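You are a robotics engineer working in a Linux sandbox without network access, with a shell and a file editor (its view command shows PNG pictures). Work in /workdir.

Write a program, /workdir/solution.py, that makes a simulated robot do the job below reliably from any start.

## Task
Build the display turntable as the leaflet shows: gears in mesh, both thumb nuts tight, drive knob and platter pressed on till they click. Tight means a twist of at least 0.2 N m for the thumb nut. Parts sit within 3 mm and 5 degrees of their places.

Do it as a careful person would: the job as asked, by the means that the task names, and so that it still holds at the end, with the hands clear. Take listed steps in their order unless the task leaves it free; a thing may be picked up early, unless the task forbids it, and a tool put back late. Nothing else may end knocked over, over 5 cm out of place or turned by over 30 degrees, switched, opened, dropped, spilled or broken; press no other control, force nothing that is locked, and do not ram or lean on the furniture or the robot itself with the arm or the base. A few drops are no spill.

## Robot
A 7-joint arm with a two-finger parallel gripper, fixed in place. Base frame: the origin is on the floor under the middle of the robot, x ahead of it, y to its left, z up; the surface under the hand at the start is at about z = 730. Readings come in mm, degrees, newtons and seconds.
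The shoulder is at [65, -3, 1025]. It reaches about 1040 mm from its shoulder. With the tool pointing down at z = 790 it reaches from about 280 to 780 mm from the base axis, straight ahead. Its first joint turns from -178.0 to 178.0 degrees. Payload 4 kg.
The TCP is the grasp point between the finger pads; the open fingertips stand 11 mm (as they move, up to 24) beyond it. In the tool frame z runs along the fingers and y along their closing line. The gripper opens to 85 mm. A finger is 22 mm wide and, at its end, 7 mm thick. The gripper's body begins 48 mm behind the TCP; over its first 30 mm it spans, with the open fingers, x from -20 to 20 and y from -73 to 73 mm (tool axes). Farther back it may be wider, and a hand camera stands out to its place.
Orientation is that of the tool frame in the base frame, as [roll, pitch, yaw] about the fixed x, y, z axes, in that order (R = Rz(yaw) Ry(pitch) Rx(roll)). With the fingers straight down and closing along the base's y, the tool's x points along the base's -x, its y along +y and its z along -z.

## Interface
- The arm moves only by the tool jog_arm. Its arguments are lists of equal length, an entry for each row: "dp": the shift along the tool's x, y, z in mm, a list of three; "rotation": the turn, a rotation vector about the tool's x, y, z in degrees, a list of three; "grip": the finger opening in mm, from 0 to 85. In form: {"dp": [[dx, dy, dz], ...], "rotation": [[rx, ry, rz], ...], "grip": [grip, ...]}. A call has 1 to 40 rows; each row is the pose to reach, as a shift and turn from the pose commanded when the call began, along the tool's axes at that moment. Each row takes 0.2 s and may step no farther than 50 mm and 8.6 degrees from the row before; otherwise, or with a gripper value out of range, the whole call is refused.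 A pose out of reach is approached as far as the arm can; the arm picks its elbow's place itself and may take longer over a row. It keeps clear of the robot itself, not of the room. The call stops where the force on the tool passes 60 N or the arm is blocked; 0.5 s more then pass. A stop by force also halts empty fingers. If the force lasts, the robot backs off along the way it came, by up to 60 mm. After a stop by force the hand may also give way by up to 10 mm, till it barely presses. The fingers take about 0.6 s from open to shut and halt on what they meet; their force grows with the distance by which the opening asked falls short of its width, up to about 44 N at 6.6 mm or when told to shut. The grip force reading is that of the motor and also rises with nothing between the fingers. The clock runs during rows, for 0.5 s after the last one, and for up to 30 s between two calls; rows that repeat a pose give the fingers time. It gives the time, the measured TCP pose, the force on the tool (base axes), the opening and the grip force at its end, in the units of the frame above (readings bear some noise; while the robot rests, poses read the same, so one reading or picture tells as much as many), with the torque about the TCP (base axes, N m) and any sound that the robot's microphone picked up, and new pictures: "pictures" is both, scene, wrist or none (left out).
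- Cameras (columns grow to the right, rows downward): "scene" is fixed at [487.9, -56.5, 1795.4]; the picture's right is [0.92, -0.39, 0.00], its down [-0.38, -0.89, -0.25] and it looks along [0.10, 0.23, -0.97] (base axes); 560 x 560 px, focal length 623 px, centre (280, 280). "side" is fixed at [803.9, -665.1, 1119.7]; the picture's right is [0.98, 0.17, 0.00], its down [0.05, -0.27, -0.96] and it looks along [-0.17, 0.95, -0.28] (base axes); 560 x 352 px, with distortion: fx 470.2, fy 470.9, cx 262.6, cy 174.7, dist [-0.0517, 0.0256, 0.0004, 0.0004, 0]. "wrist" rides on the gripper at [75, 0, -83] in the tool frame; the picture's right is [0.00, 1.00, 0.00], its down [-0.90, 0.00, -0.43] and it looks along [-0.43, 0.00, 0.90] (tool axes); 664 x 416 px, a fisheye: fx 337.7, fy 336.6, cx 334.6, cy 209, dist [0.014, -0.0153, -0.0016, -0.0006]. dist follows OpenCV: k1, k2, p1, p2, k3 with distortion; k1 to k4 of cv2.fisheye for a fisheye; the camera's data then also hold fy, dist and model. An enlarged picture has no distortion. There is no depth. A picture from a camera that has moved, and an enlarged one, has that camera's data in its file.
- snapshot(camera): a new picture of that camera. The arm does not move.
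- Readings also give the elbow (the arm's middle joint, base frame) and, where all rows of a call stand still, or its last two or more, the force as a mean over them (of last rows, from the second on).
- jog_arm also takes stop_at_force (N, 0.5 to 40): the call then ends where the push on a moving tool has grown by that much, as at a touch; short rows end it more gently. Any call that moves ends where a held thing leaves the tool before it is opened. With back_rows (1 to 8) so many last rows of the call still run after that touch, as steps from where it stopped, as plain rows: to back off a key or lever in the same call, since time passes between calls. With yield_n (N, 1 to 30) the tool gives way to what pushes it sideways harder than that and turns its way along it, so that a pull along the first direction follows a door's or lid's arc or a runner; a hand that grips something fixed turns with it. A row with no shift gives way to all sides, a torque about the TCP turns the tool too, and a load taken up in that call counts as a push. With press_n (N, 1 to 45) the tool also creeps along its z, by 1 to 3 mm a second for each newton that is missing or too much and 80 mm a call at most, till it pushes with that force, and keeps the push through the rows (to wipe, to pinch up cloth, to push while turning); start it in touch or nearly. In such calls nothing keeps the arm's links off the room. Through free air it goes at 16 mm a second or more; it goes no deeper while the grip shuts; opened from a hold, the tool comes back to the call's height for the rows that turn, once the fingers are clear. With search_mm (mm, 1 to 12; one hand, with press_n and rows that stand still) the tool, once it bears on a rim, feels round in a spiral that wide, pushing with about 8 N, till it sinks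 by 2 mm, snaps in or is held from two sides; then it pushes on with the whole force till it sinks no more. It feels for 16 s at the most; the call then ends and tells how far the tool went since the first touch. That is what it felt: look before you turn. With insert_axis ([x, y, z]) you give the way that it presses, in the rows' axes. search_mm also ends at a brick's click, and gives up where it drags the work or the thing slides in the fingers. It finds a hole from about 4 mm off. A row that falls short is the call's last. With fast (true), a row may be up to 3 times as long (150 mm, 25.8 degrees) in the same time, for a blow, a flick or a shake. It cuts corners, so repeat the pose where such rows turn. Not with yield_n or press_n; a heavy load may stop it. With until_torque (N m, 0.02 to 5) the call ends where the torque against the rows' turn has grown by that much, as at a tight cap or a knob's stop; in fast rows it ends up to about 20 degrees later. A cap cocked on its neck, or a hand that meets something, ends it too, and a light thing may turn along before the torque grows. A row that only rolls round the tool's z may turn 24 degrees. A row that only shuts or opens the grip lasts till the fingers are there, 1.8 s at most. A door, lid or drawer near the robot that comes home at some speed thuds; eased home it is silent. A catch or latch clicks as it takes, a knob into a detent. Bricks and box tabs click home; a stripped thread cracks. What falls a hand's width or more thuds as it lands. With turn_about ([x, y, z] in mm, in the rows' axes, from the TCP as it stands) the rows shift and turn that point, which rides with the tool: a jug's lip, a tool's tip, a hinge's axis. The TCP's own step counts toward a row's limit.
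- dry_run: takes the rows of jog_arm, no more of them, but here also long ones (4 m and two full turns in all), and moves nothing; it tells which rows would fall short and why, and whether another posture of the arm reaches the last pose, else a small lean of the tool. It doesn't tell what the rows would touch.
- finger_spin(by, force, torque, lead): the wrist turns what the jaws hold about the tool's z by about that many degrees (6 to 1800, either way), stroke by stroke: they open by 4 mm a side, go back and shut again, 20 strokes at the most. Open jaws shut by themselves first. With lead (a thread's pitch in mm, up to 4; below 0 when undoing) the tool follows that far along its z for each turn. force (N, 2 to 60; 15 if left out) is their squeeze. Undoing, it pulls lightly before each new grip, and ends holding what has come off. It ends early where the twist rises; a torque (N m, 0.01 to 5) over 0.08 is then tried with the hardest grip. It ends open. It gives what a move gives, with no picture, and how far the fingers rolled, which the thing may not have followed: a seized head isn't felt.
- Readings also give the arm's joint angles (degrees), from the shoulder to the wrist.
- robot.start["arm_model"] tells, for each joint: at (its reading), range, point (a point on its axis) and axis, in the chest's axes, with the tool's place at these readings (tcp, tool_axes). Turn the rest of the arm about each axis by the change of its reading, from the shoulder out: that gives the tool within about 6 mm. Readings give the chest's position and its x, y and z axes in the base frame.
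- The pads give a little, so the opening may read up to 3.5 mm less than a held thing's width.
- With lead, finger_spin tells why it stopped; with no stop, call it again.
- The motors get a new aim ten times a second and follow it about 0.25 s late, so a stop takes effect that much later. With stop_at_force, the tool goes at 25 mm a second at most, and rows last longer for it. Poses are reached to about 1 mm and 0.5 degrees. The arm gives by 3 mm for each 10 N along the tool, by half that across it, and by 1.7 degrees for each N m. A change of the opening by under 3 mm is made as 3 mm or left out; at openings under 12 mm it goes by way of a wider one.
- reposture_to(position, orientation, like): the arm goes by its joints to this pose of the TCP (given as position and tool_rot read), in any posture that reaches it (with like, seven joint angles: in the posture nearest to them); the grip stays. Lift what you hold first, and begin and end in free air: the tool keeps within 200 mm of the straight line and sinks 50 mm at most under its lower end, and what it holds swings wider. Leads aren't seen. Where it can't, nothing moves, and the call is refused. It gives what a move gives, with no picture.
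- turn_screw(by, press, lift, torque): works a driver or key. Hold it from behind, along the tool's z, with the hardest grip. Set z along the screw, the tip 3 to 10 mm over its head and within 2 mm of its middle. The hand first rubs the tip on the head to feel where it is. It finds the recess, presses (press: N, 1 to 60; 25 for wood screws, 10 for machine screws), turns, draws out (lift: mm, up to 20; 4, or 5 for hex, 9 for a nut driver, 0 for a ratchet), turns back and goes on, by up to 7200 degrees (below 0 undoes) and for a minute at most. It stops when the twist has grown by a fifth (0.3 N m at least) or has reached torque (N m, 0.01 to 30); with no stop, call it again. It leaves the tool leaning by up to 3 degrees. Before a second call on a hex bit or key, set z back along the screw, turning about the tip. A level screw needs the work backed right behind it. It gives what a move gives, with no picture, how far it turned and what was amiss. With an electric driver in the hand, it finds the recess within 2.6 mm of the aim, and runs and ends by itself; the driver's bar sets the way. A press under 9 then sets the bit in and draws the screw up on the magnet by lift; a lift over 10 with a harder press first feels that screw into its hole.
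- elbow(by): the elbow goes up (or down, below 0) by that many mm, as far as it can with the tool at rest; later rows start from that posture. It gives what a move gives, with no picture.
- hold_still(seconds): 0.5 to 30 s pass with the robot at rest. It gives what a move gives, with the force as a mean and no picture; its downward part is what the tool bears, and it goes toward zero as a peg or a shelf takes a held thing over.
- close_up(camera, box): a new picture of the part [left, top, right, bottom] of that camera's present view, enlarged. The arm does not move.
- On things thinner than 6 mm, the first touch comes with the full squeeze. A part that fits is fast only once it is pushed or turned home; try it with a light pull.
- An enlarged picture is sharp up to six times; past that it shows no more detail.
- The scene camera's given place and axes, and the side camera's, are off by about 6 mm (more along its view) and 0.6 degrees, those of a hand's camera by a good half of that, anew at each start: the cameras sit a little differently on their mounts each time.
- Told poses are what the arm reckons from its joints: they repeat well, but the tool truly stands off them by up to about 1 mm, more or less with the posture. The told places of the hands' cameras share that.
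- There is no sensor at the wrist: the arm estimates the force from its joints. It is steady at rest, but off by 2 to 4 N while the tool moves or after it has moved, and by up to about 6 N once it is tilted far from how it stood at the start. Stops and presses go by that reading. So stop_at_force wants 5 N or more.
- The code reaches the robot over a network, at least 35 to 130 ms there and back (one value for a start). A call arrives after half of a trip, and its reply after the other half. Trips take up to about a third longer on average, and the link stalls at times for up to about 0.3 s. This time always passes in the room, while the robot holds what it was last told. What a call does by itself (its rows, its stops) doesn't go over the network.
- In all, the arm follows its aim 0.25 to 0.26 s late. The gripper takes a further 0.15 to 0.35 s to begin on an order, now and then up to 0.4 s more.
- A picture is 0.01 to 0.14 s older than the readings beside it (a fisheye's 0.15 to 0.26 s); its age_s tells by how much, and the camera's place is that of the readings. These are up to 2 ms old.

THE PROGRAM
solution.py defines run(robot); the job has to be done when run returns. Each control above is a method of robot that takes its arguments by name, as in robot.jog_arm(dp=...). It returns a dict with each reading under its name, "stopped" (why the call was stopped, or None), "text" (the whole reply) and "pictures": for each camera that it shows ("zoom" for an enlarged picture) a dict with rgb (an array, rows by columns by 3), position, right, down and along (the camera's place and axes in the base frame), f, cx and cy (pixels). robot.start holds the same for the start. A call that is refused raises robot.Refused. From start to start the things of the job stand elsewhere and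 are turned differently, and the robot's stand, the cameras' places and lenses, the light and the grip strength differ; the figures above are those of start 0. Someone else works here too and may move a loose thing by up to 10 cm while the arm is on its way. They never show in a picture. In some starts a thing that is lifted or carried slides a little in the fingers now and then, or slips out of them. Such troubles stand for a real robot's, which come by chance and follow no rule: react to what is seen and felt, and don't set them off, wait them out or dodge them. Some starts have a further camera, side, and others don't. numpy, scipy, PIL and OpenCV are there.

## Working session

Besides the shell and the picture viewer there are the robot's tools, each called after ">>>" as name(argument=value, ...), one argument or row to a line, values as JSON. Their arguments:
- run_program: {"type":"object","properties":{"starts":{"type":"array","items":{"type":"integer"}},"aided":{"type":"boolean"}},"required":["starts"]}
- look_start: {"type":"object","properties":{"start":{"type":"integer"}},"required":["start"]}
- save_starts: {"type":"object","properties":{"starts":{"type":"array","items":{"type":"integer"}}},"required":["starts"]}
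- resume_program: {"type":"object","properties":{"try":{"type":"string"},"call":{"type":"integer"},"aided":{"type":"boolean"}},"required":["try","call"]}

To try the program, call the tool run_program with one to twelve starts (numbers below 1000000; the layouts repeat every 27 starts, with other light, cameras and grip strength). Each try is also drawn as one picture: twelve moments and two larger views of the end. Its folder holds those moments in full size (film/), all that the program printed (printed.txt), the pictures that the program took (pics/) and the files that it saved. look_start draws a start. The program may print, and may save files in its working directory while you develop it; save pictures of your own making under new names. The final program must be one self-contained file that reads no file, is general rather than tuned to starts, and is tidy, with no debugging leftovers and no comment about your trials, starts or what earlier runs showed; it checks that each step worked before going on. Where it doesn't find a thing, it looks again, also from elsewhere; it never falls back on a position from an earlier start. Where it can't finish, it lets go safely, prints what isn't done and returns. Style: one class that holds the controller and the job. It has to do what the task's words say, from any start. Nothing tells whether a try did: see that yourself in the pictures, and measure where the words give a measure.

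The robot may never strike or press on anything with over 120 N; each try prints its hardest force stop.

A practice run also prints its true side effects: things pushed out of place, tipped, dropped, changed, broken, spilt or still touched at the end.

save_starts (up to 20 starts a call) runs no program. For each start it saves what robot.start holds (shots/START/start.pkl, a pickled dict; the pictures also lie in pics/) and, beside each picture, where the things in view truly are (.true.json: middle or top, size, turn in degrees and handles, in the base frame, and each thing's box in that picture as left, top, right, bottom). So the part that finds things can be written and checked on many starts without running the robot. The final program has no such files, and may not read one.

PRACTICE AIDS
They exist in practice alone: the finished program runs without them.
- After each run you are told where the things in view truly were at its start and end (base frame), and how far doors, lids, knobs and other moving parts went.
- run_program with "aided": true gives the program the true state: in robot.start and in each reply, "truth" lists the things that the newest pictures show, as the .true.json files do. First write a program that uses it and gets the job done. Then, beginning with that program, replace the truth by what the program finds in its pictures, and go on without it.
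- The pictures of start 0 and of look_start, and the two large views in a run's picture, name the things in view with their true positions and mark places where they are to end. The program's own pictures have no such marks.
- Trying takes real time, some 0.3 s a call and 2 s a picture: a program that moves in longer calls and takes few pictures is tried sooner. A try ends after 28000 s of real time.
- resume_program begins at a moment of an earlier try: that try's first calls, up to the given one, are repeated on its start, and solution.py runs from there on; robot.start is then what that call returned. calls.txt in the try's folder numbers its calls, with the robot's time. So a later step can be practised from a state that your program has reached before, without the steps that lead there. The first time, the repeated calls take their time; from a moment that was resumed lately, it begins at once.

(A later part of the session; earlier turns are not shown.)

```bash
cd /workdir; cat > dev/mont.py <<'EOF'
import sys, glob, numpy as np
from PIL import Image, ImageDraw
def mont(files, out, cols=3, size=500):
    ims=[]
    for f in files:
        im=Image.open(f).convert('RGB'); s=size/max(im.size); im=im.resize((int(im.size[0]*s),int(im.size[1]*s)),Image.LANCZOS)
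        ImageDraw.Draw(im).text((3,3),f.split('/')[-1],fill=(255,0,255)); ims.append(im)
    h=max(i.size[1] for i in ims); rows=(len(ims)+cols-1)//cols
    M=Image.new('RGB',(size*cols,h*rows))
    for k,im in enumerate(ims): M.paste(im,((k%cols)*size,(k//cols)*h))
    M.save(out)
if __name__=='__main__':
    mont(sys.argv[4:], sys.argv[1], int(sys.argv[2]), int(sys.argv[3]))
EOF
ls runs/003_start0/pics/*zoom.png | wc -l; Z=($(ls runs/003_start0/pics/*zoom.png)); python3 dev/mont.py /tmp/a.png 3 560 ${Z[@]:0:6}; python3 dev/mont.py /tmp/b.png 3 560 ${Z[@]:6:9}; grep -v "^zoom\|joints allow" runs/003_start0/printed.txt | head -24 | cut -c1-200
```

```text
15
go [274.9 382.6 900. ] -> [275.1, 382.4, 899.8] [180.0, 0.0, -180.0] F [-1.3, -1.5, 0.8] T [0.11, -0.12, 0.03] open 85.2 0.0 q [59.9, 26.7, -0.9, 100.7, 0.5, 52.5, 119.1] t 1.1 
go [290. 426. 900.] -> [290.3, 426.3, 900.1] [179.9, 0.0, -118.2] F [-1.7, -2.2, 0.0] T [0.25, -0.24, 0.05] open 85.2 0.0 q [49.4, 33.4, -18.9, 91.0, 12.0, 57.6, 170.0] t 3.3 
go [290. 426. 815.] -> [289.3, 426.1, 814.4] [179.9, 0.0, -118.4] F [-0.9, -1.9, -0.3] T [0.15, -0.1, 0.12] open 85.2 0.1 q [46.7, 42.0, -23.5, 96.2, 21.4, 46.3, 161.9] t 4.7 
go [290. 426. 815.] -> [290.1, 425.8, 815.6] [-179.6, 0.1, -118.4] F [-0.9, -1.6, 0.5] T [0.2, -0.14, 0.06] open 85.2 0.1 q [47.1, 41.7, -23.2, 96.3, 21.7, 46.3, 161.4] t 5.6 
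go [290.1 425.8 900. ] -> [290.5, 425.0, 900.3] [-179.6, 0.2, -118.4] F [-0.1, -1.4, -1.5] T [0.24, -0.03, 0.09] open 85.2 0.1 q [44.3, 34.8, -27.5, 91.1, 18.4, 58.5, 164.3] t 6.9 
go [363. 398. 900.] -> [363.7, 398.8, 899.8] [179.5, -0.3, -127.3] F [-0.3, -2.1, -1.4] T [0.23, -0.03, 0.04] open 85.2 0.1 q [37.7, 36.5, -24.0, 87.0, 15.6, 60.2, 167.4] t 7.8 
go [363. 398. 815.] -> [363.1, 397.9, 814.7] [-179.8, 0.1, -127.3] F [-1.1, -1.7, 1.2] T [0.22, -0.17, 0.03] open 85.2 0.0 q [37.8, 43.6, -24.3, 92.8, 22.5, 48.4, 161.4] t 9.2 
go [363. 398. 815.] -> [363.2, 397.9, 815.1] [-179.8, 0.1, -127.3] F [-1.1, -1.7, 1.1] T [0.22, -0.17, 0.02] open 85.2 0.0 q [37.8, 43.6, -24.3, 92.8, 22.5, 48.4, 161.4] t 10.1 
go [363.2 397.9 900. ] -> [362.7, 397.2, 900.6] [-179.8, 0.1, -127.3] F [-1.3, -2.2, 0.1] T [0.15, -0.14, 0.09] open 85.2 0.2 q [35.4, 36.8, -28.3, 87.6, 19.3, 60.4, 164.1] t 11.6 
go [456. 512. 900.] -> [455.7, 513.2, 898.4] [180.0, -0.3, -127.7] F [-0.7, -1.5, -0.4] T [0.2, -0.06, 0.02] open 85.2 0.1 q [43.4, 56.7, -26.2, 46.5, 21.9, 80.7, 169.9] t 12.9 
go [456. 512. 824.] -> [456.6, 511.5, 824.5] [-180.0, 0.1, -127.7] F [-1.3, 0.1, -0.1] T [-0.08, -0.18, 0.04] open 85.2 0.0 q [43.1, 59.8, -23.9, 53.8, 21.9, 70.0, 168.9] t 14.1 
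go [456. 512. 824.] -> [456.2, 511.8, 824.2] [-180.0, 0.1, -127.7] F [-1.2, 0.1, 0.0] T [-0.13, -0.23, 0.08] open 85.2 0.1 q [43.1, 59.8, -23.9, 53.8, 21.9, 70.0, 168.8] t 15.0 
go [456.2 511.8 900. ] -> [456.4, 511.8, 900.7] [-180.0, 0.2, -127.7] F [-1.6, -2.8, -1.5] T [0.49, -0.23, 0.09] open 85.2 0.0 q [43.4, 55.9, -25.2, 47.6, 21.0, 79.7, 170.2] t 16.1 
go [487. 425. 900.] -> [486.3, 424.8, 899.2] [179.7, 0.2, -135.1] F [-0.6, -2.4, -1.8] T [0.3, -0.05, 0.08] open 85.2 0.2 q [33.3, 49.1, -25.3, 62.6, 19.6, 72.0, 168.2] t 17.2 
go [487. 425. 824.] -> [487.4, 424.9, 823.4] [-180.0, -0.2, -135.1] F [-1.1, -1.1, 1.1] T [0.07, -0.16, 0.05] open 85.2 0.0 q [33.4, 54.2, -24.3, 67.1, 22.0, 63.3, 166.3] t 18.4 
go [487. 425. 824.] -> [487.4, 425.1, 825.0] [-180.0, -0.1, -135.1] F [-0.5, -1.1, 1.1] T [0.1, -0.02, 0.05] open 85.2 0.1 q [33.4, 54.1, -24.3, 67.1, 21.9, 63.3, 166.3] t 19.4 
go [487.4 425.1 900. ] -> [486.2, 425.1, 900.2] [-180.0, -0.1, -135.1] F [0.1, -2.2, -1.2] T [0.26, -0.02, 0.03] open 85.2 0.0 q [34.0, 49.1, -24.2, 62.1, 19.0, 72.5, 168.6] t 20.4 
go [414. 263. 900.] -> [413.0, 262.8, 900.3] [-179.8, 0.2, -143.6] F [-0.1, -1.4, -0.5] T [0.1, 0.04, 0.02] open 85.2 0.1 q [18.5, 29.5, -26.6, 99.9, 16.1, 54.1, 164.8] t 22.1 
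go [414. 263. 815.] -> [414.5, 263.3, 814.3] [-179.8, -0.1, -143.5] F [-0.9, -2.5, -1.8] T [0.4, -0.16, 0.05] open 85.2 0.1 q [19.9, 38.4, -24.9, 104.8, 23.3, 42.0, 158.8] t 23.5 
go [414. 263. 815.] -> [414.5, 262.9, 814.8] [180.0, -0.2, -143.2] F [-0.8, -2.2, -1.9] T [0.31, -0.21, 0.11] open 85.2 0.1 q [19.5, 38.4, -25.2, 104.7, 23.2, 42.2, 159.4] t 24.4 
go [414.5 262.9 900. ] -> [414.3, 262.5, 900.3] [180.0, -0.1, -143.2] F [-1.5, -0.8, 0.0] T [0.11, -0.2, 0.07] open 85.2 0.1 q [15.6, 30.7, -30.6, 99.4, 18.4, 55.1, 163.4] t 26.0 
go [527. 237. 900.] -> [526.6, 236.3, 899.3] [179.8, -0.2, -153.2] F [-0.7, -0.5, -1.1] T [0.12, -0.1, -0.04] open 85.2 0.1 q [11.8, 39.4, -25.7, 82.1, 17.8, 62.8, 166.2] t 27.3 
go [527. 237. 876.] -> [527.5, 238.1, 877.0] [-179.8, 0.2, -153.1] F [-1.3, -1.1, -2.3] T [0.06, -0.15, 0.01] open 85.2 0.1 q [12.4, 40.8, -25.1, 84.1, 19.2, 59.1, 164.9] t 28.2 
go [527. 237. 876.] -> [526.8, 237.0, 875.2] [179.8, -0.1, -153.1] F [-1.0, -1.3, -2.2] T [0.05, -0.04, 0.02] open 85.2 0.0 q [12.0, 41.1, -25.3, 84.1, 18.9, 59.2, 165.3] t 29.2 
```

View /tmp/a.png

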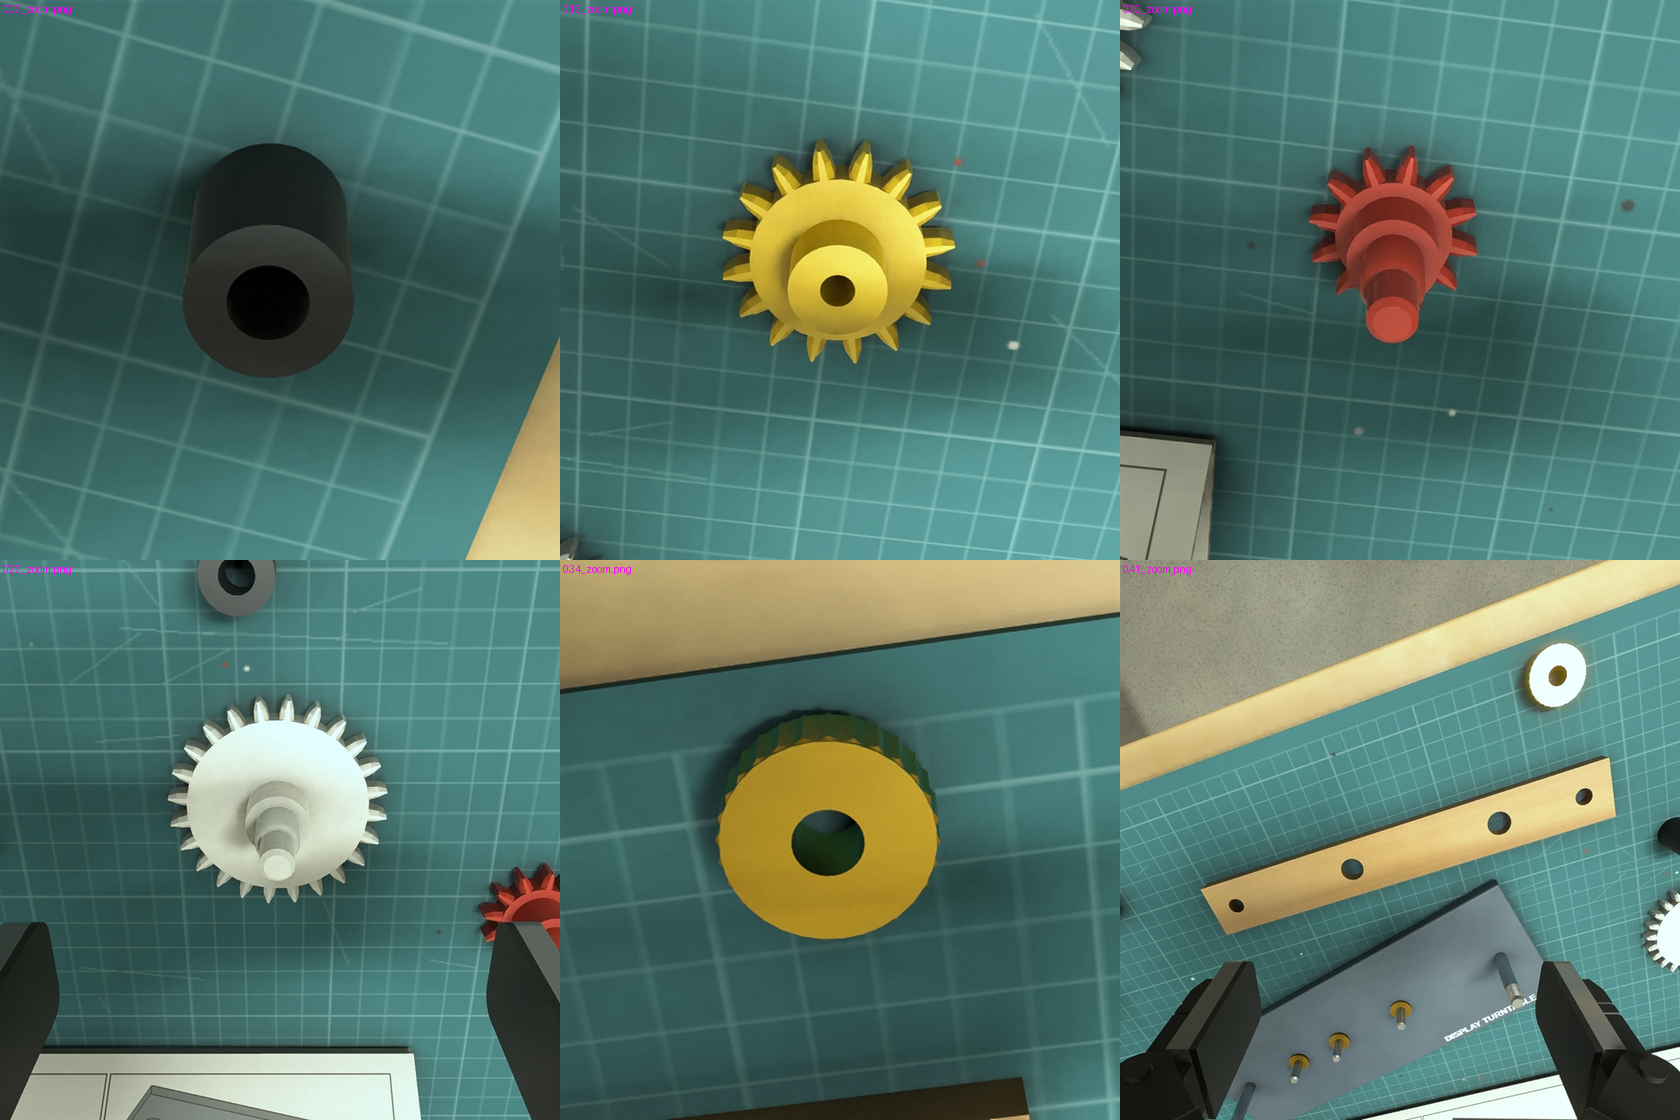

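View /tmp/b.png

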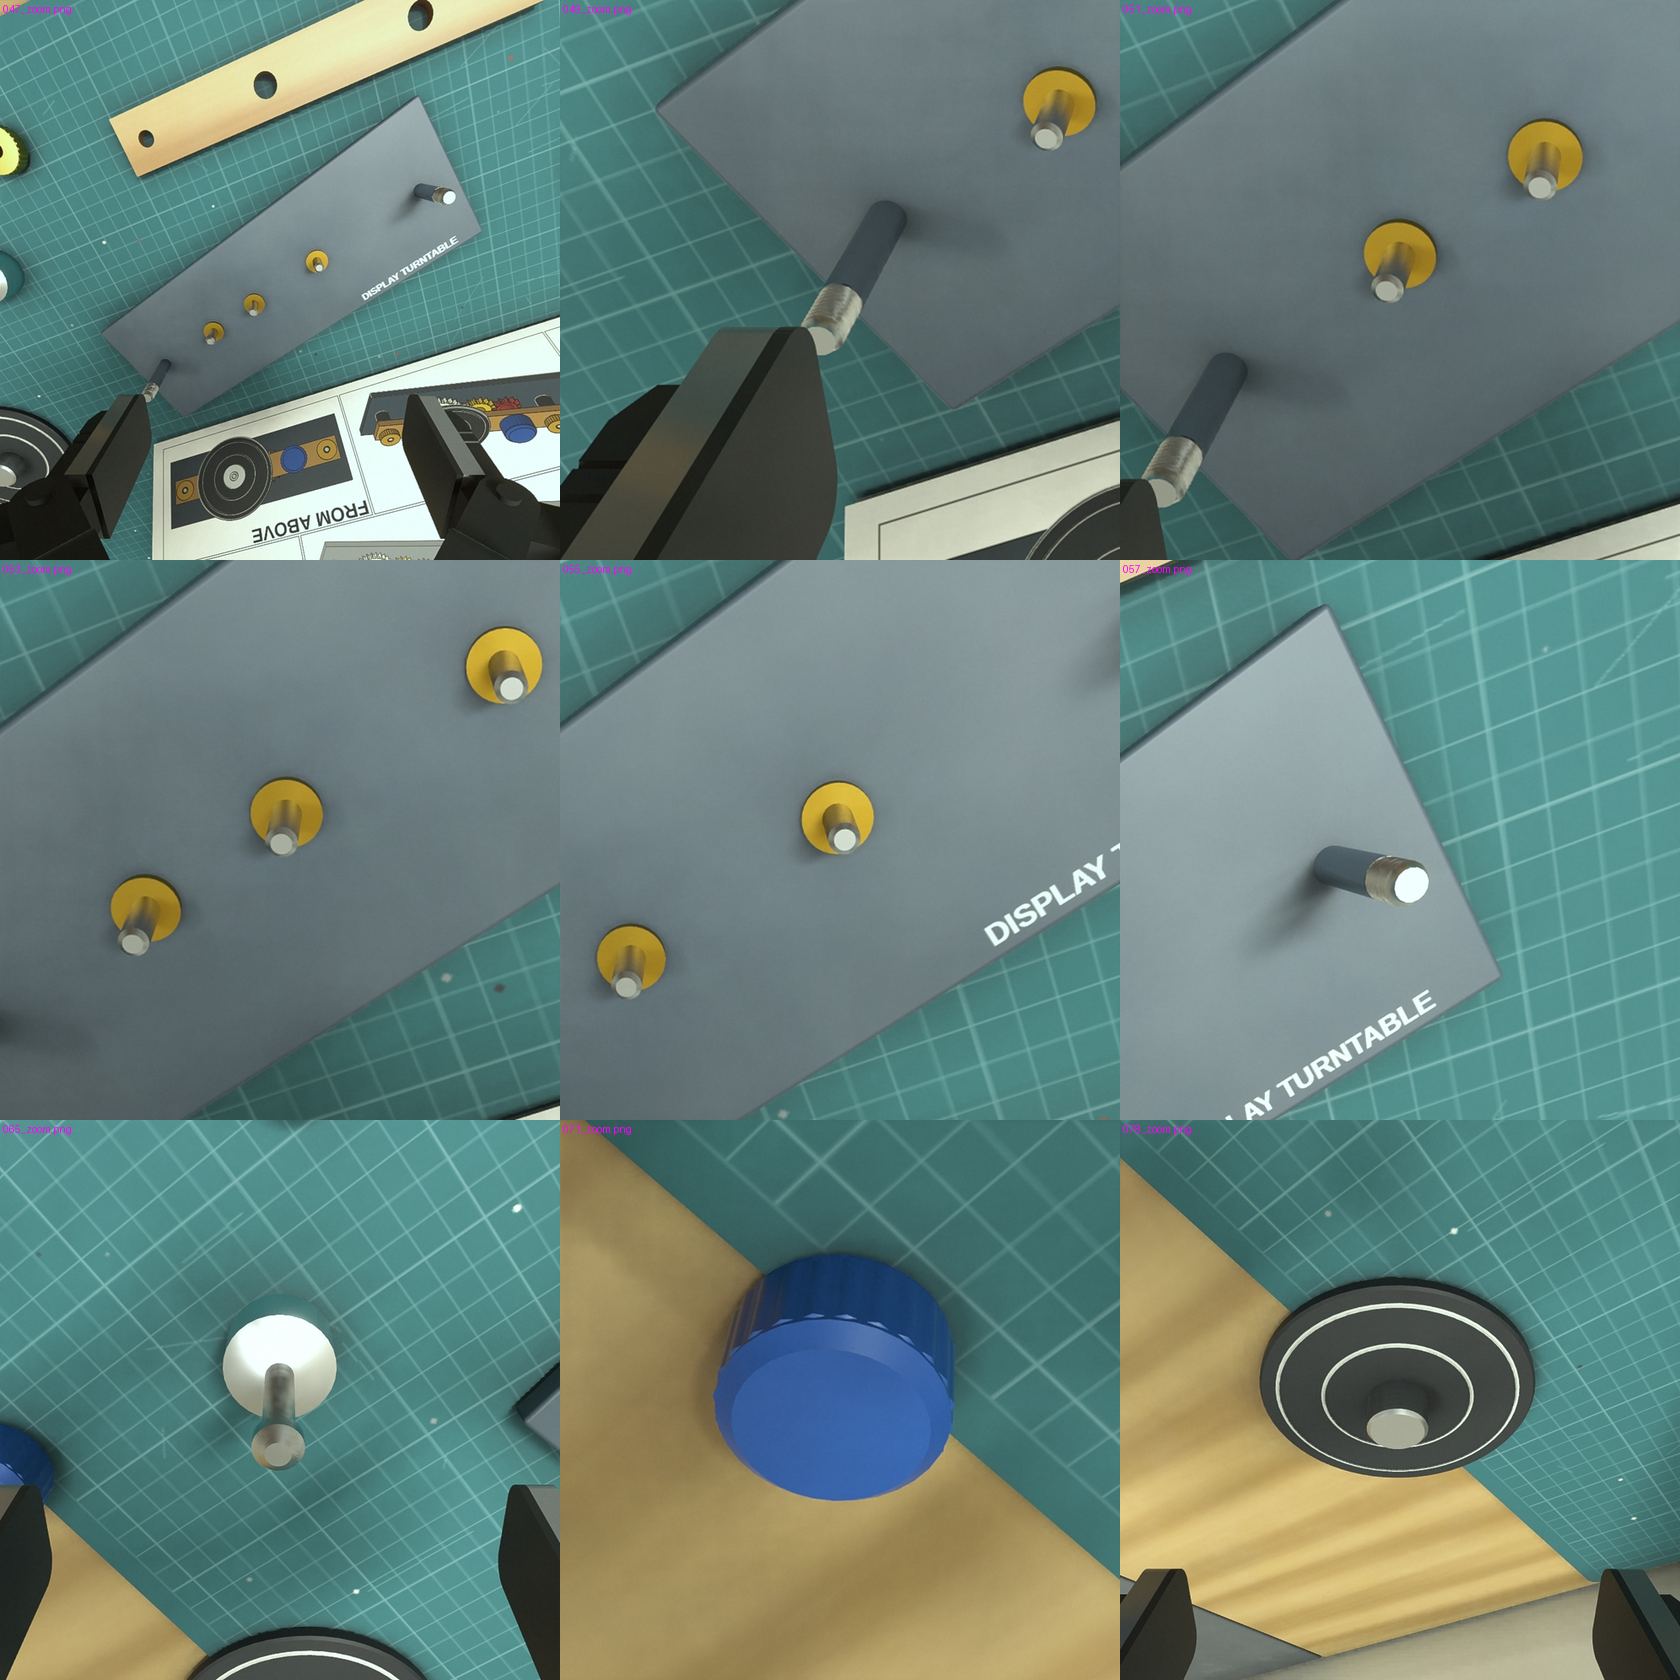

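```bash
cd /workdir; cat > dev/common.py <<'EOF'
import numpy as np, pickle, cv2
from scipy.spatial.transform import Rotation as Rot
def rz(a): return Rot.from_euler('z', a, degrees=True).as_matrix()
def ry(a): return Rot.from_euler('y', a, degrees=True).as_matrix()
DOWN = np.diag([1.0, -1.0, -1.0])
def tool(yaw, tilt=0.0, lean=0.0):
    return rz(lean) @ ry(-tilt) @ rz(yaw-lean) @ DOWN
def bearing(p): return np.degrees(np.arctan2(p[1], p[0]-60))
def project(cam, P):
    P = np.atleast_2d(P) - np.asarray(cam['position'])
    x, y, z = P @ cam['right'], P @ cam['down'], P @ cam['along']
    if cam.get('model') == 'fisheye':
        r = np.hypot(x, y); th = np.arctan2(r, z); k = cam['dist']
        d = th*(1+k[0]*th**2+k[1]*th**4+k[2]*th**6+k[3]*th**8)/np.maximum(r,1e-9)
        return np.c_[cam['f']*x*d+cam['cx'], cam['fy']*y*d+cam['cy']]
    return np.c_[cam['f']*x/z+cam['cx'], cam.get('fy',cam['f'])*y/z+cam['cy']]
class Arm:
    def __init__(s, robot):
        s.r = robot; s.take(robot.start); s.grip = 85.0; s.log=[]; s.cp=s.p.copy(); s.cR=s.R.copy(); s.shots=[]
        s.cam=dict(robot.start['pictures']['wrist']) if 'wrist' in robot.start['pictures'] else None
    def take(s, r):
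        s.last = r
        s.p = np.array(r['position']); s.R = Rot.from_euler('xyz', r['tool_rot'], degrees=True).as_matrix()
        return r
    def show(s, tag, r):
        print(tag, 'p', r['position'], 'err', np.round(s.p-s.cp,1), np.round(Rot.from_matrix(s.R@s.cR.T).as_rotvec(degrees=True),1), 'F', r['force'], 'T', r['torque'], 'open', r['opening'], r['grasp_force'], 'q', np.round(r['joint angles']).astype(int), 't', r['clock'], r['stopped'] or '')
        extra=[l for l in r['text'].split('\n') if l.split(':')[0] not in ('clock','position','tool_rot','force','torque','opening','grasp_force','joint angles','elbow','chest position','chest axes')]
        if extra: print('    ', extra)
    def go(s, p=None, R=None, grip=None, step=40, turn=8, hold=0, **kw):
        p = s.cp if p is None else np.asarray(p, float); R = s.cR if R is None else R
        if grip is not None: s.grip = grip
        d = s.cR.T @ (p - s.cp); w = Rot.from_matrix(s.cR.T @ R).as_rotvec(degrees=True)
        n = int(max(1, np.ceil(np.linalg.norm(d)/step), np.ceil(np.linalg.norm(w)/turn)))
        f = list(np.arange(1, n+1)/n) + [1.0]*hold
        r = s.r.jog_arm(dp=[(d*t).tolist() for t in f], rotation=[(w*t).tolist() for t in f], grip=[s.grip]*len(f), **kw)
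        s.take(r); s.cp=p.copy(); s.cR=R.copy()
        s.show('go', r)
        if r['stopped'] or 'press_n' in kw or 'yield_n' in kw: s.cp=s.p.copy(); s.cR=s.R.copy()
        return r
    def zoom(s, P, half, tag=''):
        cam = dict(s.cam); cam.update(position=s.p+s.R@[75,0,-83], right=s.R[:,1], down=s.R@[-.903,0,-.43], along=s.R@[-.43,0,.903])
        u = project(cam, P)[0]
        d = np.linalg.norm(np.asarray(P)-cam['position']); h = half*cam['f']/d
        box=[int(u[0]-h), int(u[1]-h), int(u[0]+h), int(u[1]+h)]
        r = s.r.close_up(camera='wrist', box=box)
        z = r['pictures']['zoom']
        s.shots.append(dict(tag=tag, cam=z, p=s.p.copy(), R=s.R.copy(), opening=s.last['opening'], box=box))
        return z
    def view(s, P, R, dist, up=0):
        """camera at dist from P, P seen `up` degrees above the optical axis"""
        a=np.radians(25.46-up)
        d=R@np.array([-np.sin(a),0,np.cos(a)])
        return np.asarray(P)-d*dist-R@[75,0,-83]
EOF
cat > dev/e2.py <<'EOF'
def run(robot):
    a = Arm(robot)
    T = {}
    for o in robot.start['truth']: T.setdefault(o['name'], o)
    c=np.array([647,270,750.]); b=bearing(c)
    a.go([400,300,950], tool(120))
    a.go([560,230,900], tool(60))
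    # settling
    for d in ([0,0,-60],[0,0,0],[0,0,0],[.5,0,0],[0,0,0],[0,.5,0],[0,0,0],[0,0,-10],[0,0,0],[-.3,-.3,0],[0,0,0]):
        a.go(a.cp+d)
    print('with holds')
    for d in ([0,0,60],[20,0,-60],[.5,0,0],[0,.5,0],[0,0,-10]):
        a.go(a.cp+d, hold=5)
    print('slow')
    for d in ([0,0,20],[0,0,-10],[0,0,-10],[0,0,-10]):
        a.go(a.cp+d, step=2)
    a.go([560,230,900])
    e=rz(150)[:,0]
    for yaw,tilt,lean,dist in [(60,0,0,240),(60,0,0,190),(-30,0,0,240),(-120,0,0,240),(-120,0,0,190),(-120,20,60,200),(-30,20,60,200),(60,25,60,220),(60,0,0,300),(150,0,0,240),(150,20,60,200)]:
        R=tool(yaw,tilt,lean)
        p=a.view(c,R,dist)
        a.go([a.cp[0],a.cp[1],max(a.cp[2],880)])
        a.go([p[0],p[1],max(p[2],880)],R)
        a.go(p,R,hold=2)
        a.zoom(c,135,'base')
        for x in (-103,-42,26,103):
            try: a.zoom(c+e*x+[0,0,15*(abs(x)>100)],35,'base')
            except robot.Refused as ex: print(ex)
    pickle.dump(a.shots, open('shots_base.pkl','wb'))
    print([o for o in a.r.snapshot(camera='scene')['truth'] if o['name']=='leaflet'])
EOF
cat dev/common.py dev/e2.py > solution.py; grep -h -o '{"name": "leaflet[^}]*}' shots/*/pics/000_scene.true.json | head -3
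```

```text
{"name": "leaflet", "centre": [636.0, 420.0, 865.0], "size": [420.0, 193.0, 265.0], "yaw": -46.0, "tilt": 0, "foot_top_z": [732.0, 997.0], "box": [29, 269, 307, 511]}
{"name": "leaflet", "centre": [599.0, 505.0, 865.0], "size": [420.0, 193.0, 265.0], "yaw": -42.0, "tilt": 0, "foot_top_z": [732.0, 997.0], "box": [184, 67, 423, 252]}
{"name": "leaflet", "centre": [710.0, 407.0, 865.0], "size": [420.0, 193.0, 265.0], "yaw": -45.0, "tilt": 0, "foot_top_z": [732.0, 997.0], "box": [220, 56, 484, 294]}
```

>>> run_program(
  starts=[0],
  aided=true,
)

```text
start 0: the program crashed; ended at 37 s after 35 calls; force stops 0; side effects: none; picture: runs/004_start0/film.png
truly, at the start (base frame, mm): turntable base middle [647.0, 270.0, 760.0], turned 150.0 degrees; red gear middle [456.0, 512.0, 754.0], turned 70.0 degrees; yellow gear middle [363.0, 398.0, 742.0], turned -141.0 degrees; white gear middle [487.0, 425.0, 754.0], turned -141.0 degrees; bridge bar middle [527.0, 237.0, 736.0], turned -45.0 degrees; spacer middle [290.0, 426.0, 743.0], turned -159.0 degrees; spacer middle [447.0, 372.0, 743.0], turned 82.0 degrees; model mount middle [721.0, 92.0, 765.0], turned 86.0 degrees; thumb nut middle [414.0, 263.0, 738.0], turned 11.0 degrees; thumb nut middle [641.0, 88.0, 738.0], turned -140.0 degrees; drive knob middle [779.0, 5.0, 742.0], turned -111.0 degrees; platter middle [887.0, 126.0, 743.0], turned 170.0 degrees; yellow lead middle [227.0, 587.0, 732.0]; yellow plug middle [328.0, 660.0, 736.0], turned -45.0 degrees; yellow plug middle [299.0, 688.0, 736.0], turned -45.0 degrees; blue lead middle [152.0, 661.0, 732.0]
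truly, at the end (base frame, mm): turntable base middle [647.0, 270.0, 760.0], turned 150.0 degrees; red gear middle [456.0, 512.0, 754.0], turned 70.0 degrees; yellow gear middle [363.0, 398.0, 742.0], turned -141.0 degrees; white gear middle [487.0, 425.0, 754.0], turned -141.0 degrees; bridge bar middle [527.0, 237.0, 736.0], turned -45.0 degrees; spacer middle [290.0, 426.0, 743.0], turned -159.0 degrees; spacer middle [447.0, 372.0, 743.0], turned 82.0 degrees; model mount middle [721.0, 92.0, 765.0], turned 86.0 degrees; thumb nut middle [414.0, 263.0, 738.0], turned 11.0 degrees; thumb nut middle [641.0, 88.0, 738.0], turned -140.0 degrees; drive knob middle [779.0, 5.0, 742.0], turned -111.0 degrees; platter middle [887.0, 126.0, 743.0], turned 170.0 degrees; leaflet middle [738.0, 448.0, 865.0], turned -45.0 degrees
8 -24  58  54] t 29.2 
     ["joints allow a turn about the tool's z of: [250.0, -170.0]"]
go p [560.4, 230.3, 900.4] err [0.4 0.3 0.4] [-0.1 -0.   0. ] F [-0.6, -0.7, -1.8] T [-0.01, -0.11, -0.04] open 85.2 0.1 q [ 41  42  30  77 -21  66  51] t 30.4 
     ["joints allow a turn about the tool's z of: [250.0, -180.0]"]
go p [559.9, 229.8, 900.4] err [-0.1 -0.2  0.4] [-0.1  0.1  0. ] F [-0.7, -0.6, -1.7] T [-0.01, -0.14, -0.03] open 85.2 0.0 q [ 41  42  30  77 -21  67  51] t 31.1 
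     ['mean force: [-0.69, -0.68, -1.74]', "joints allow a turn about the tool's z of: [250.0, -180.0]"]
go p [661.0, 294.4, 883.8] err [-0.1  0.   0.1] [-0.3  0.3 -0. ] F [0.0, -1.1, -2.2] T [0.07, -0.03, 0.13] open 85.2 0.1 q [ 34  60  27  41 -23  83  43] t 32.5 
     ["joints allow a turn about the tool's z of: [230.0, -140.0]"]
go p [661.0, 294.5, 883.9] err [-0.1  0.1  0.2] [-0.1  0.   0. ] F [-0.6, -1.3, -1.8] T [0.15, -0.08, 0.14] open 85.2 0.1 q [ 34  60  27  41 -23  83  43] t 33.7 
     ['mean force: [-0.58, -1.32, -1.82]', "joints allow a turn about the tool's z of: [230.0, -140.0]"]
go p [661.0, 294.5, 883.8] err [-0.1  0.1  0.1] [-0.1  0.   0. ] F [-0.6, -1.3, -1.8] T [0.16, -0.08, 0.14] open 85.2 0.1 q [ 34  60  27  41 -23  83  43] t 34.7 
     ['mean force: [-0.58, -1.3, -1.75]', "joints allow a turn about the tool's z of: [230.0, -140.0]"]
go p [649.3, 276.1, 880.4] err [-1.   0.3  0.4] [-0. -0.  0.] F [0.9, -1.4, -2.3] T [0.17, 0.1, 0.18] open 85.2 0.1 q [ 35  57  29  49 -24  79  47] t 35.5 
     ["joints allow a turn about the tool's z of: [230.0, -140.0]"]
go p [650.3, 276.1, 838.6] err [-0.   0.3  0.1] [-0.1  0.   0. ] F [0.2, -2.3, -1.9] T [0.2, 0.02, -0.02] open 85.2 0.0 q [ 35  59  28  52 -24  74  47] t 36.8 
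     ['mean force: [0.37, -1.99, -2.27]', "joints allow a turn about the tool's z of: [240.0, -150.0]"]
Traceback (most recent call last):
  File "solution.py", line 78, in run
    a.zoom(c,135,'base')
    ~~~~~~^^^^^^^^^^^^^^
  File "solution.py", line 45, in zoom
    r = s.r.close_up(camera='wrist', box=box)
Refused: -30 is not a number from 0 to 416
```

```bash
cd /workdir; grep -v "joints allow" runs/004_start0/printed.txt | head -26 | cut -d' ' -f6- | sed 's/open.*q/q/' | cut -c1-170; python3 - <<'EOF'
import re
s=open('dev/common.py').read()
s=s.replace("box=[int(u[0]-h), int(u[1]-h), int(u[0]+h), int(u[1]+h)]","box=[int(max(0,u[0]-h)), int(max(0,u[1]-h)), int(min(664,u[0]+h)), int(min(416,u[1]+h))]")
open('dev/common.py','w').write(s)
s=open('dev/e2.py').read()
i=s.index("    # settling"); j=s.index("    a.go([560,230,900])\n    e=")
open('dev/e2.py','w').write(s[:i]+s[j:])
EOF
cat dev/common.py dev/e2.py > solution.py
```

```text
err [ 0.4  0.2 -0.1] [0.2 0.  0.1] F [-1.8, -1.8, -1.1] T [0.24, -0.22, 0.07] q [52 25 16 94 -8 62 86] t 2.2 
err [ 0.1  0.3 -0.1] [-0.1  0.2 -0.2] F [-0.2, -1.2, -0.8] T [0.09, -0.12, 0.0] q [ 41  42  30  77 -21  67  51] t 4.3 
err [ 0.1 -0.2  0. ] [-0.2  0.1 -0.1] F [-2.2, -0.8, -0.3] T [0.1, -0.33, 0.03] q [ 40  46  29  81 -24  59  53] t 5.2 
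err [-0.3 -0.1 -0.2] [-0.1  0.1  0. ] F [-2.1, -0.6, -0.1] T [0.08, -0.31, 0.03] q [ 40  46  29  82 -24  59  53] t 6.0 
err [-0.2 -0.1 -0.1] [-0.1  0.1  0. ] F [-2.1, -0.6, -0.2] T [0.09, -0.31, 0.03] q [ 40  46  29  82 -24  59  53] t 6.8 
err [ 0.5  0.4 -0.2] [-0.2  0.1  0. ] F [-2.1, -0.9, -0.9] T [0.09, -0.32, 0.09] q [ 40  46  29  81 -24  59  53] t 7.5 
err [0.3 0.4 0.3] [-0.1  0.1  0. ] F [-2.4, -1.0, -0.7] T [0.09, -0.32, 0.09] q [ 40  46  29  81 -24  59  53] t 8.3 
err [ 0.3 -0.1  0.2] [-0.1  0.1  0. ] F [-2.3, -1.0, -0.8] T [0.1, -0.32, 0.09] q [ 40  46  29  81 -24  59  53] t 9.0 
err [ 0.3 -0.1  0.2] [-0.1  0.1  0. ] F [-2.3, -0.9, -0.7] T [0.09, -0.32, 0.09] q [ 40  46  29  81 -24  59  53] t 9.8 
err [-0.2  0.   0.5] [-0.2  0.1  0. ] F [-1.7, -0.8, -0.7] T [0.07, -0.2, 0.1] q [ 40  47  28  82 -24  58  53] t 10.5 
err [0.  0.1 0.3] [-0.1  0.1  0. ] F [-1.5, -0.7, -0.6] T [0.06, -0.17, 0.1] q [ 40  47  28  82 -24  58  53] t 11.2 
err [0.3 0.4 0.3] [-0.1  0.1  0. ] F [-1.4, -0.8, -0.6] T [0.06, -0.17, 0.1] q [ 40  47  28  82 -24  58  53] t 12.0 
err [0.3 0.4 0.4] [-0.1  0.1  0. ] F [-1.4, -0.8, -0.6] T [0.07, -0.17, 0.1] q [ 40  47  28  82 -24  58  53] t 12.8 

err [ 0.2  0.2 -0.1] [-0.2  0.1  0. ] F [-0.9, -0.2, -0.1] T [-0.07, -0.13, 0.09] q [ 41  42  29  78 -21  65  51] t 14.7 
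err [-0.1  0.1  0.1] [-0.1  0.1  0. ] F [-2.5, -0.9, -1.0] T [0.1, -0.32, 0.05] q [ 39  49  28  77 -24  60  54] t 16.7 
err [-0.6  0.1  0.2] [-0.1  0.1  0. ] F [-2.5, -1.0, -1.1] T [0.1, -0.32, 0.05] q [ 39  49  28  77 -24  60  54] t 18.4 
err [-0.1  0.6  0.1] [-0.1  0.1  0. ] F [-1.8, -1.0, -1.0] T [0.17, -0.23, 0.04] q [ 39  49  28  77 -24  60  53] t 20.2 
err [ 0.  -0.1  0. ] [-0.1  0.1  0. ] F [-1.3, -1.3, -1.2] T [0.15, -0.2, -0.06] q [ 38  50  28  78 -24  59  54] t 21.9 
slow
err [-0.1  0.3  0.6] [-0.1 -0.   0. ] F [-0.3, -1.7, -1.4] T [0.24, -0.12, 0.11] q [ 39  48  28  77 -24  61  53] t 24.5 
err [-0.3  0.3  0.2] [-0.2  0.1  0. ] F [-1.2, -1.3, -0.8] T [0.19, -0.27, 0.09] q [ 38  49  28  77 -24  60  53] t 26.0 
err [ 0.1  0.3 -0.3] [-0.2  0.1  0. ] F [-1.7, -1.2, -1.9] T [0.24, -0.29, 0.04] q [ 38  50  27  78 -24  59  53] t 27.6 
err [ 0.4 -0.1  0.4] [-0.2  0.1  0. ] F [-2.3, -1.7, -1.6] T [0.2, -0.32, 0.06] q [ 38  50  27  78 -24  58  54] t 29.2 
err [0.4 0.3 0.4] [-0.1 -0.   0. ] F [-0.6, -0.7, -1.8] T [-0.01, -0.11, -0.04] q [ 41  42  30  77 -21  66  51] t 30.4 
err [-0.1 -0.2  0.4] [-0.1  0.1  0. ] F [-0.7, -0.6, -1.7] T [-0.01, -0.14, -0.03] q [ 41  42  30  77 -21  67  51] t 31.1 
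```

>>> run_program(
  starts=[0],
  aided=true,
)

```text
start 0: the program ran to its end; ended at 53 s after 92 calls; force stops 0; side effects: none; picture: runs/005_start0/film.png
truly, at the start (base frame, mm): turntable base middle [647.0, 270.0, 760.0], turned 150.0 degrees; red gear middle [456.0, 512.0, 754.0], turned 70.0 degrees; yellow gear middle [363.0, 398.0, 742.0], turned -141.0 degrees; white gear middle [487.0, 425.0, 754.0], turned -141.0 degrees; bridge bar middle [527.0, 237.0, 736.0], turned -45.0 degrees; spacer middle [290.0, 426.0, 743.0], turned -159.0 degrees; spacer middle [447.0, 372.0, 743.0], turned 82.0 degrees; model mount middle [721.0, 92.0, 765.0], turned 86.0 degrees; thumb nut middle [414.0, 263.0, 738.0], turned 11.0 degrees; thumb nut middle [641.0, 88.0, 738.0], turned -140.0 degrees; drive knob middle [779.0, 5.0, 742.0], turned -111.0 degrees; platter middle [887.0, 126.0, 743.0], turned 170.0 degrees; yellow lead middle [227.0, 587.0, 732.0]; yellow plug middle [328.0, 660.0, 736.0], turned -45.0 degrees; yellow plug middle [299.0, 688.0, 736.0], turned -45.0 degrees; blue lead middle [152.0, 661.0, 732.0]
truly, at the end (base frame, mm): turntable base middle [647.0, 270.0, 760.0], turned 150.0 degrees; red gear middle [456.0, 512.0, 754.0], turned 70.0 degrees; yellow gear middle [363.0, 398.0, 742.0], turned -141.0 degrees; white gear middle [487.0, 425.0, 754.0], turned -141.0 degrees; bridge bar middle [527.0, 237.0, 736.0], turned -45.0 degrees; spacer middle [290.0, 426.0, 743.0], turned -159.0 degrees; spacer middle [447.0, 372.0, 743.0], turned 82.0 degrees; model mount middle [721.0, 92.0, 765.0], turned 86.0 degrees; thumb nut middle [414.0, 263.0, 738.0], turned 11.0 degrees; thumb nut middle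 [641.0, 88.0, 738.0], turned -140.0 degrees; drive knob middle [779.0, 5.0, 742.0], turned -111.0 degrees; platter middle [887.0, 126.0, 743.0], turned 170.0 degrees; leaflet middle [738.0, 448.0, 865.0], turned -45.0 degrees
 q [ 24  42  16  88 -44  42  78] t 39.7 
     ['mean force: [1.41, -1.72, 1.45]', "joints allow a turn about the tool's z of: [270.0, -180.0]"]
go p [631.2, 243.2, 879.7] err [-0.2  0.2 -0.3] [-0.1 -0.  -0. ] F [0.9, -2.6, -0.2] T [0.26, 0.13, 0.29] open 85.2 0.1 q [ 24  40  16  87 -43  44  76] t 40.7 
     ["joints allow a turn about the tool's z of: [270.0, -180.0]"]
go p [673.7, 316.2, 938.0] err [-0.3 -0.5  0.1] [ 0.3 -0.2 -0.2] F [0.2, -2.0, 0.5] T [0.19, 0.02, -0.04] open 85.2 0.0 q [ 32  64  31  21 -28  98  38] t 42.6 
     ["joints allow a turn about the tool's z of: [210.0, -140.0]"]
go p [673.8, 316.3, 937.9] err [-0.2 -0.4  0. ] [-0.2  0.  -0.2] F [0.6, -2.1, 0.3] T [0.23, 0.16, 0.02] open 85.2 0.1 q [ 32  65  31  19 -28  99  38] t 43.7 
     ['mean force: [0.44, -2.04, 0.51]', "joints allow a turn about the tool's z of: [210.0, -140.0]"]
go p [673.8, 316.3, 937.9] err [-0.2 -0.4  0. ] [-0.2  0.  -0.2] F [0.6, -2.1, 0.3] T [0.22, 0.16, 0.02] open 85.2 0.1 q [ 32  65  31  19 -28  99  38] t 45.0 
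     ['mean force: [0.6, -2.14, 0.29]', "joints allow a turn about the tool's z of: [210.0, -140.0]"]
go p [622.8, 284.2, 884.5] err [0.2 0.1 0.8] [ 0.1 -0.1 -0.1] F [0.4, -2.6, 0.5] T [0.33, 0.15, 0.05] open 85.2 0.0 q [ 33  52  16  56 -13  74 130] t 48.1 
     ["joints allow a turn about the tool's z of: [330.0, -60.0]"]
go p [622.5, 284.4, 883.9] err [-0.1  0.3  0.2] [ 0.1 -0.1 -0. ] F [-0.1, -1.2, -0.4] T [0.15, 0.04, -0.02] open 85.2 0.2 q [ 33  52  16  56 -13  74 130] t 49.2 
     ['mean force: [-0.11, -1.19, -0.44]', "joints allow a turn about the tool's z of: [330.0, -60.0]"]
go p [622.5, 284.3, 883.7] err [-0.1  0.2  0. ] [ 0.1 -0.1 -0. ] F [-0.2, -1.1, -0.4] T [0.14, 0.04, -0.02] open 85.2 0.0 q [ 33  52  16  56 -13  74 130] t 50.3 
     ['mean force: [-0.13, -1.11, -0.36]', "joints allow a turn about the tool's z of: [330.0, -60.0]"]
go p [620.9, 246.2, 880.2] err [ 0.1 -0.4  0.2] [-0.1 -0.2  0.1] F [1.0, -2.5, 0.4] T [0.26, 0.2, 0.11] open 85.2 0.1 q [ 21  40   7  84 -26  44 151] t 51.7 
     ["joints allow a turn about the tool's z of: [350.0, -90.0]"]
go p [620.9, 246.7, 842.1] err [0.1 0.1 0.4] [-0.1 -0.2  0.1] F [2.5, -3.4, 1.7] T [0.2, 0.45, 0.28] open 85.2 0.2 q [ 20  43   5  86 -27  39 153] t 52.9 
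     ['mean force: [2.33, -3.18, 0.5]', "joints allow a turn about the tool's z of: [350.0, -90.0]"]
[{'name': 'leaflet', 'centre': [738.0, 448.0, 865.0], 'size': [420.0, 193.0, 265.0], 'yaw': -45.0, 'tilt': 0, 'foot_top_z': [732.0, 997.0]}]
```

```bash
cd /workdir; ls runs/005_start0; cat > dev/e3.py <<'EOF'
def run(robot):
    a = Arm(robot)
    T = {}
    for o in robot.start['truth']: T.setdefault(o['name'], o)
    a.go([400,300,950], tool(120))
    for name,h in [('spacer',22),('yellow gear',32),('white gear',42),('red gear',32),('thumb nut',22),('bridge bar',130),('model mount',45),('drive knob',28),('platter',65)]:
        c = np.array(T[name]['centre']); b=bearing(c)
        far=np.hypot(c[0]-60,c[1])>700
        views=[(b+90,15*far,b,150),(b-90,15*far,b,150),(b+160,30,b,170),(b-160,42,b,190)]
        if name=='platter': views=[(b+90,30,b,190),(b-90,30,b,190),(b+160,30,b,220),(b-160,42,b,240)]
        if name=='bridge bar': views=[(b,0,b,220),(b+90,0,b,260),(b-90,0,b,260),(b+160,25,b,220)]
        for yaw,tilt,lean,dist in views:
            R=tool(yaw,tilt,lean)
            p=a.view(c,R,dist,up=8)
            while p[2]<825 or (p+R@[75,0,-83])[2]<835: p=p+[0,0,3]
            a.go([a.cp[0],a.cp[1],max(a.cp[2],870)])
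            if abs(((yaw-np.degrees(np.arctan2(a.cR[1,0],a.cR[0,0])))+180)%360-180)>100: a.go([p[0],p[1],max(p[2],870)],tool(b,20,b))
            a.go([p[0],p[1],max(p[2],870)],R)
            a.go(p,R,hold=2)
            a.zoom(c,h,name)
    pickle.dump(a.shots, open('shots_parts.pkl','wb'))
EOF
cat dev/common.py dev/e3.py > solution.py
```

```text
calls.txt
film
film.png
pics
printed.txt
shots_base.pkl
solution.py
```

>>> run_program(
  starts=[0],
  aided=true,
)

```text
start 0: the program ran to its end; ended at 222 s after 171 calls; force stops 0; side effects: none; picture: runs/006_start0/film.png
truly, at the start (base frame, mm): turntable base middle [647.0, 270.0, 760.0], turned 150.0 degrees; red gear middle [456.0, 512.0, 754.0], turned 70.0 degrees; yellow gear middle [363.0, 398.0, 742.0], turned -141.0 degrees; white gear middle [487.0, 425.0, 754.0], turned -141.0 degrees; bridge bar middle [527.0, 237.0, 736.0], turned -45.0 degrees; spacer middle [290.0, 426.0, 743.0], turned -159.0 degrees; spacer middle [447.0, 372.0, 743.0], turned 82.0 degrees; model mount middle [721.0, 92.0, 765.0], turned 86.0 degrees; thumb nut middle [414.0, 263.0, 738.0], turned 11.0 degrees; thumb nut middle [641.0, 88.0, 738.0], turned -140.0 degrees; drive knob middle [779.0, 5.0, 742.0], turned -111.0 degrees; platter middle [887.0, 126.0, 743.0], turned 170.0 degrees; yellow lead middle [227.0, 587.0, 732.0]; yellow plug middle [328.0, 660.0, 736.0], turned -45.0 degrees; yellow plug middle [299.0, 688.0, 736.0], turned -45.0 degrees; blue lead middle [152.0, 661.0, 732.0]
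truly, at the end (base frame, mm): turntable base middle [647.0, 270.0, 760.0], turned 150.0 degrees; red gear middle [456.0, 512.0, 754.0], turned 70.0 degrees; yellow gear middle [363.0, 398.0, 742.0], turned -141.0 degrees; white gear middle [487.0, 425.0, 754.0], turned -141.0 degrees; bridge bar middle [527.0, 237.0, 736.0], turned -45.0 degrees; spacer middle [347.0, 441.0, 743.0], turned -138.0 degrees; spacer middle [447.0, 372.0, 743.0], turned 82.0 degrees; model mount middle [721.0, 92.0, 765.0], turned 86.0 degrees; thumb nut middle [414.0, 263.0, 738.0], turned 11.0 degrees; thumb nut middle [641.0, 88.0, 738.0], turned -140.0 degrees; drive knob middle [779.0, 5.0, 742.0], turned -111.0 degrees; platter middle [887.0, 126.0, 743.0], turned 170.0 degrees; green polish bottle middle [1034.0, -196.0, 767.0], turned -135.0 degrees; white polish bottle middle [995.0, -235.0, 767.0], turned -135.0 degrees; black polish bottle middle [1074.0, -156.0, 767.0], turned -135.0 degrees; red polish bottle middle [955.0, -275.0, 767.0], turned -135.0 degrees
low a turn about the tool's z of: [190.0, -180.0]", 'stops so far: 1']
go p [804.9, 25.9, 883.4] err [ -30.8 -110.5   55.3] [ 21.8  -5.6 -91.9] F [-1.7, -1.4, 0.8] T [0.11, -0.18, 0.21] open 85.2 0.1 q [ 33  70  73  50 132 -67  12] t 211.2 
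     ['mean force: [-1.33, -1.54, 0.5]', "joints allow a turn about the tool's z of: [190.0, -180.0]", 'stops so far: 1']
go p [792.6, 18.6, 923.1] err [ -43.1 -117.8   53.1] [ 21.8  -5.3 -91.9] F [-0.7, -0.3, 0.3] T [0.04, 0.05, 0.06] open 85.2 0.0 q [ 33  66  74  51 134 -69  14] t 212.3 
     ["joints allow a turn about the tool's z of: [190.0, -180.0]", 'stops so far: 1']
go p [772.0, 23.8, 918.0] err [-60.  -90.7  48. ] [ 22.1  -5.4 -91.6] F [-2.2, -1.3, -0.6] T [0.09, -0.28, 0.18] open 85.2 0.1 q [ 28  55  52  60 144 -60 106] t 215.2 
     ["joints allow a turn about the tool's z of: [290.0, -80.0]", 'stops so far: 1']
go p [771.7, 24.4, 917.1] err [-60.3 -90.1  47.1] [  59.2  -14.6 -152.7] F [-2.5, -1.1, 0.1] T [0.04, -0.35, 0.2] open 85.2 0.1 q [ 20  54  27  51 176 -64 175] t 218.4 
     ['out of reach, approached as far as the arm can: row 13 (row 13: joint 5, 7 at its end (1 is at the shoulder); short by 1.0 mm and 10.0 degrees)', "joints allow a turn about the tool's z of: [360.0, 0.0]", 'stops so far: 1']
go p [780.3, 23.4, 908.0] err [-51.7 -91.1  50.9] [  59.2  -14.7 -152.8] F [-1.9, -1.4, -0.9] T [0.08, -0.22, 0.2] open 85.2 0.1 q [ 19  56  27  48 175 -65 175] t 219.6 
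     ['mean force: [-1.6, -1.54, -0.75]', "joints allow a turn about the tool's z of: [360.0, 0.0]", 'stops so far: 1']
go p [771.3, 24.7, 916.7] err [-60.7 -89.8  46.7] [  59.2  -14.6 -152.7] F [-0.7, -2.1, -1.3] T [0.07, -0.08, 0.11] open 85.2 0.1 q [ 20  54  28  51 175 -64 175] t 220.4 
     ["joints allow a turn about the tool's z of: [360.0, 0.0]", 'stops so far: 1']
go p [772.0, 24.6, 917.4] err [-20.4 -88.   47.4] [-80.8  21.9 135.2] F [-0.6, -2.2, -0.9] T [0.09, -0.09, 0.13] open 85.2 0.0 q [ 20  54  28  51 175 -64 175] t 221.2 
     ['out of reach, approached as far as the arm can: row 1 (row 1: joint 5, 7 at its end (1 is at the shoulder); short by 7.0 mm and 7.0 degrees)', "joints allow a turn about the tool's z of: [360.0, 0.0]", 'stops so far: 1']
go p [785.2, 18.8, 909.2] err [ -7.2 -93.8  55.9] [-80.8  21.9 135.2] F [-0.1, -1.5, -1.2] T [0.06, 0.0, 0.11] open 85.2 0.1 q [ 19  57  27  47 175 -66 176] t 222.3 
     ['mean force: [0.22, -1.42, -1.36]', "joints allow a turn about the tool's z of: [360.0, 0.0]", 'stops so far: 1']
```

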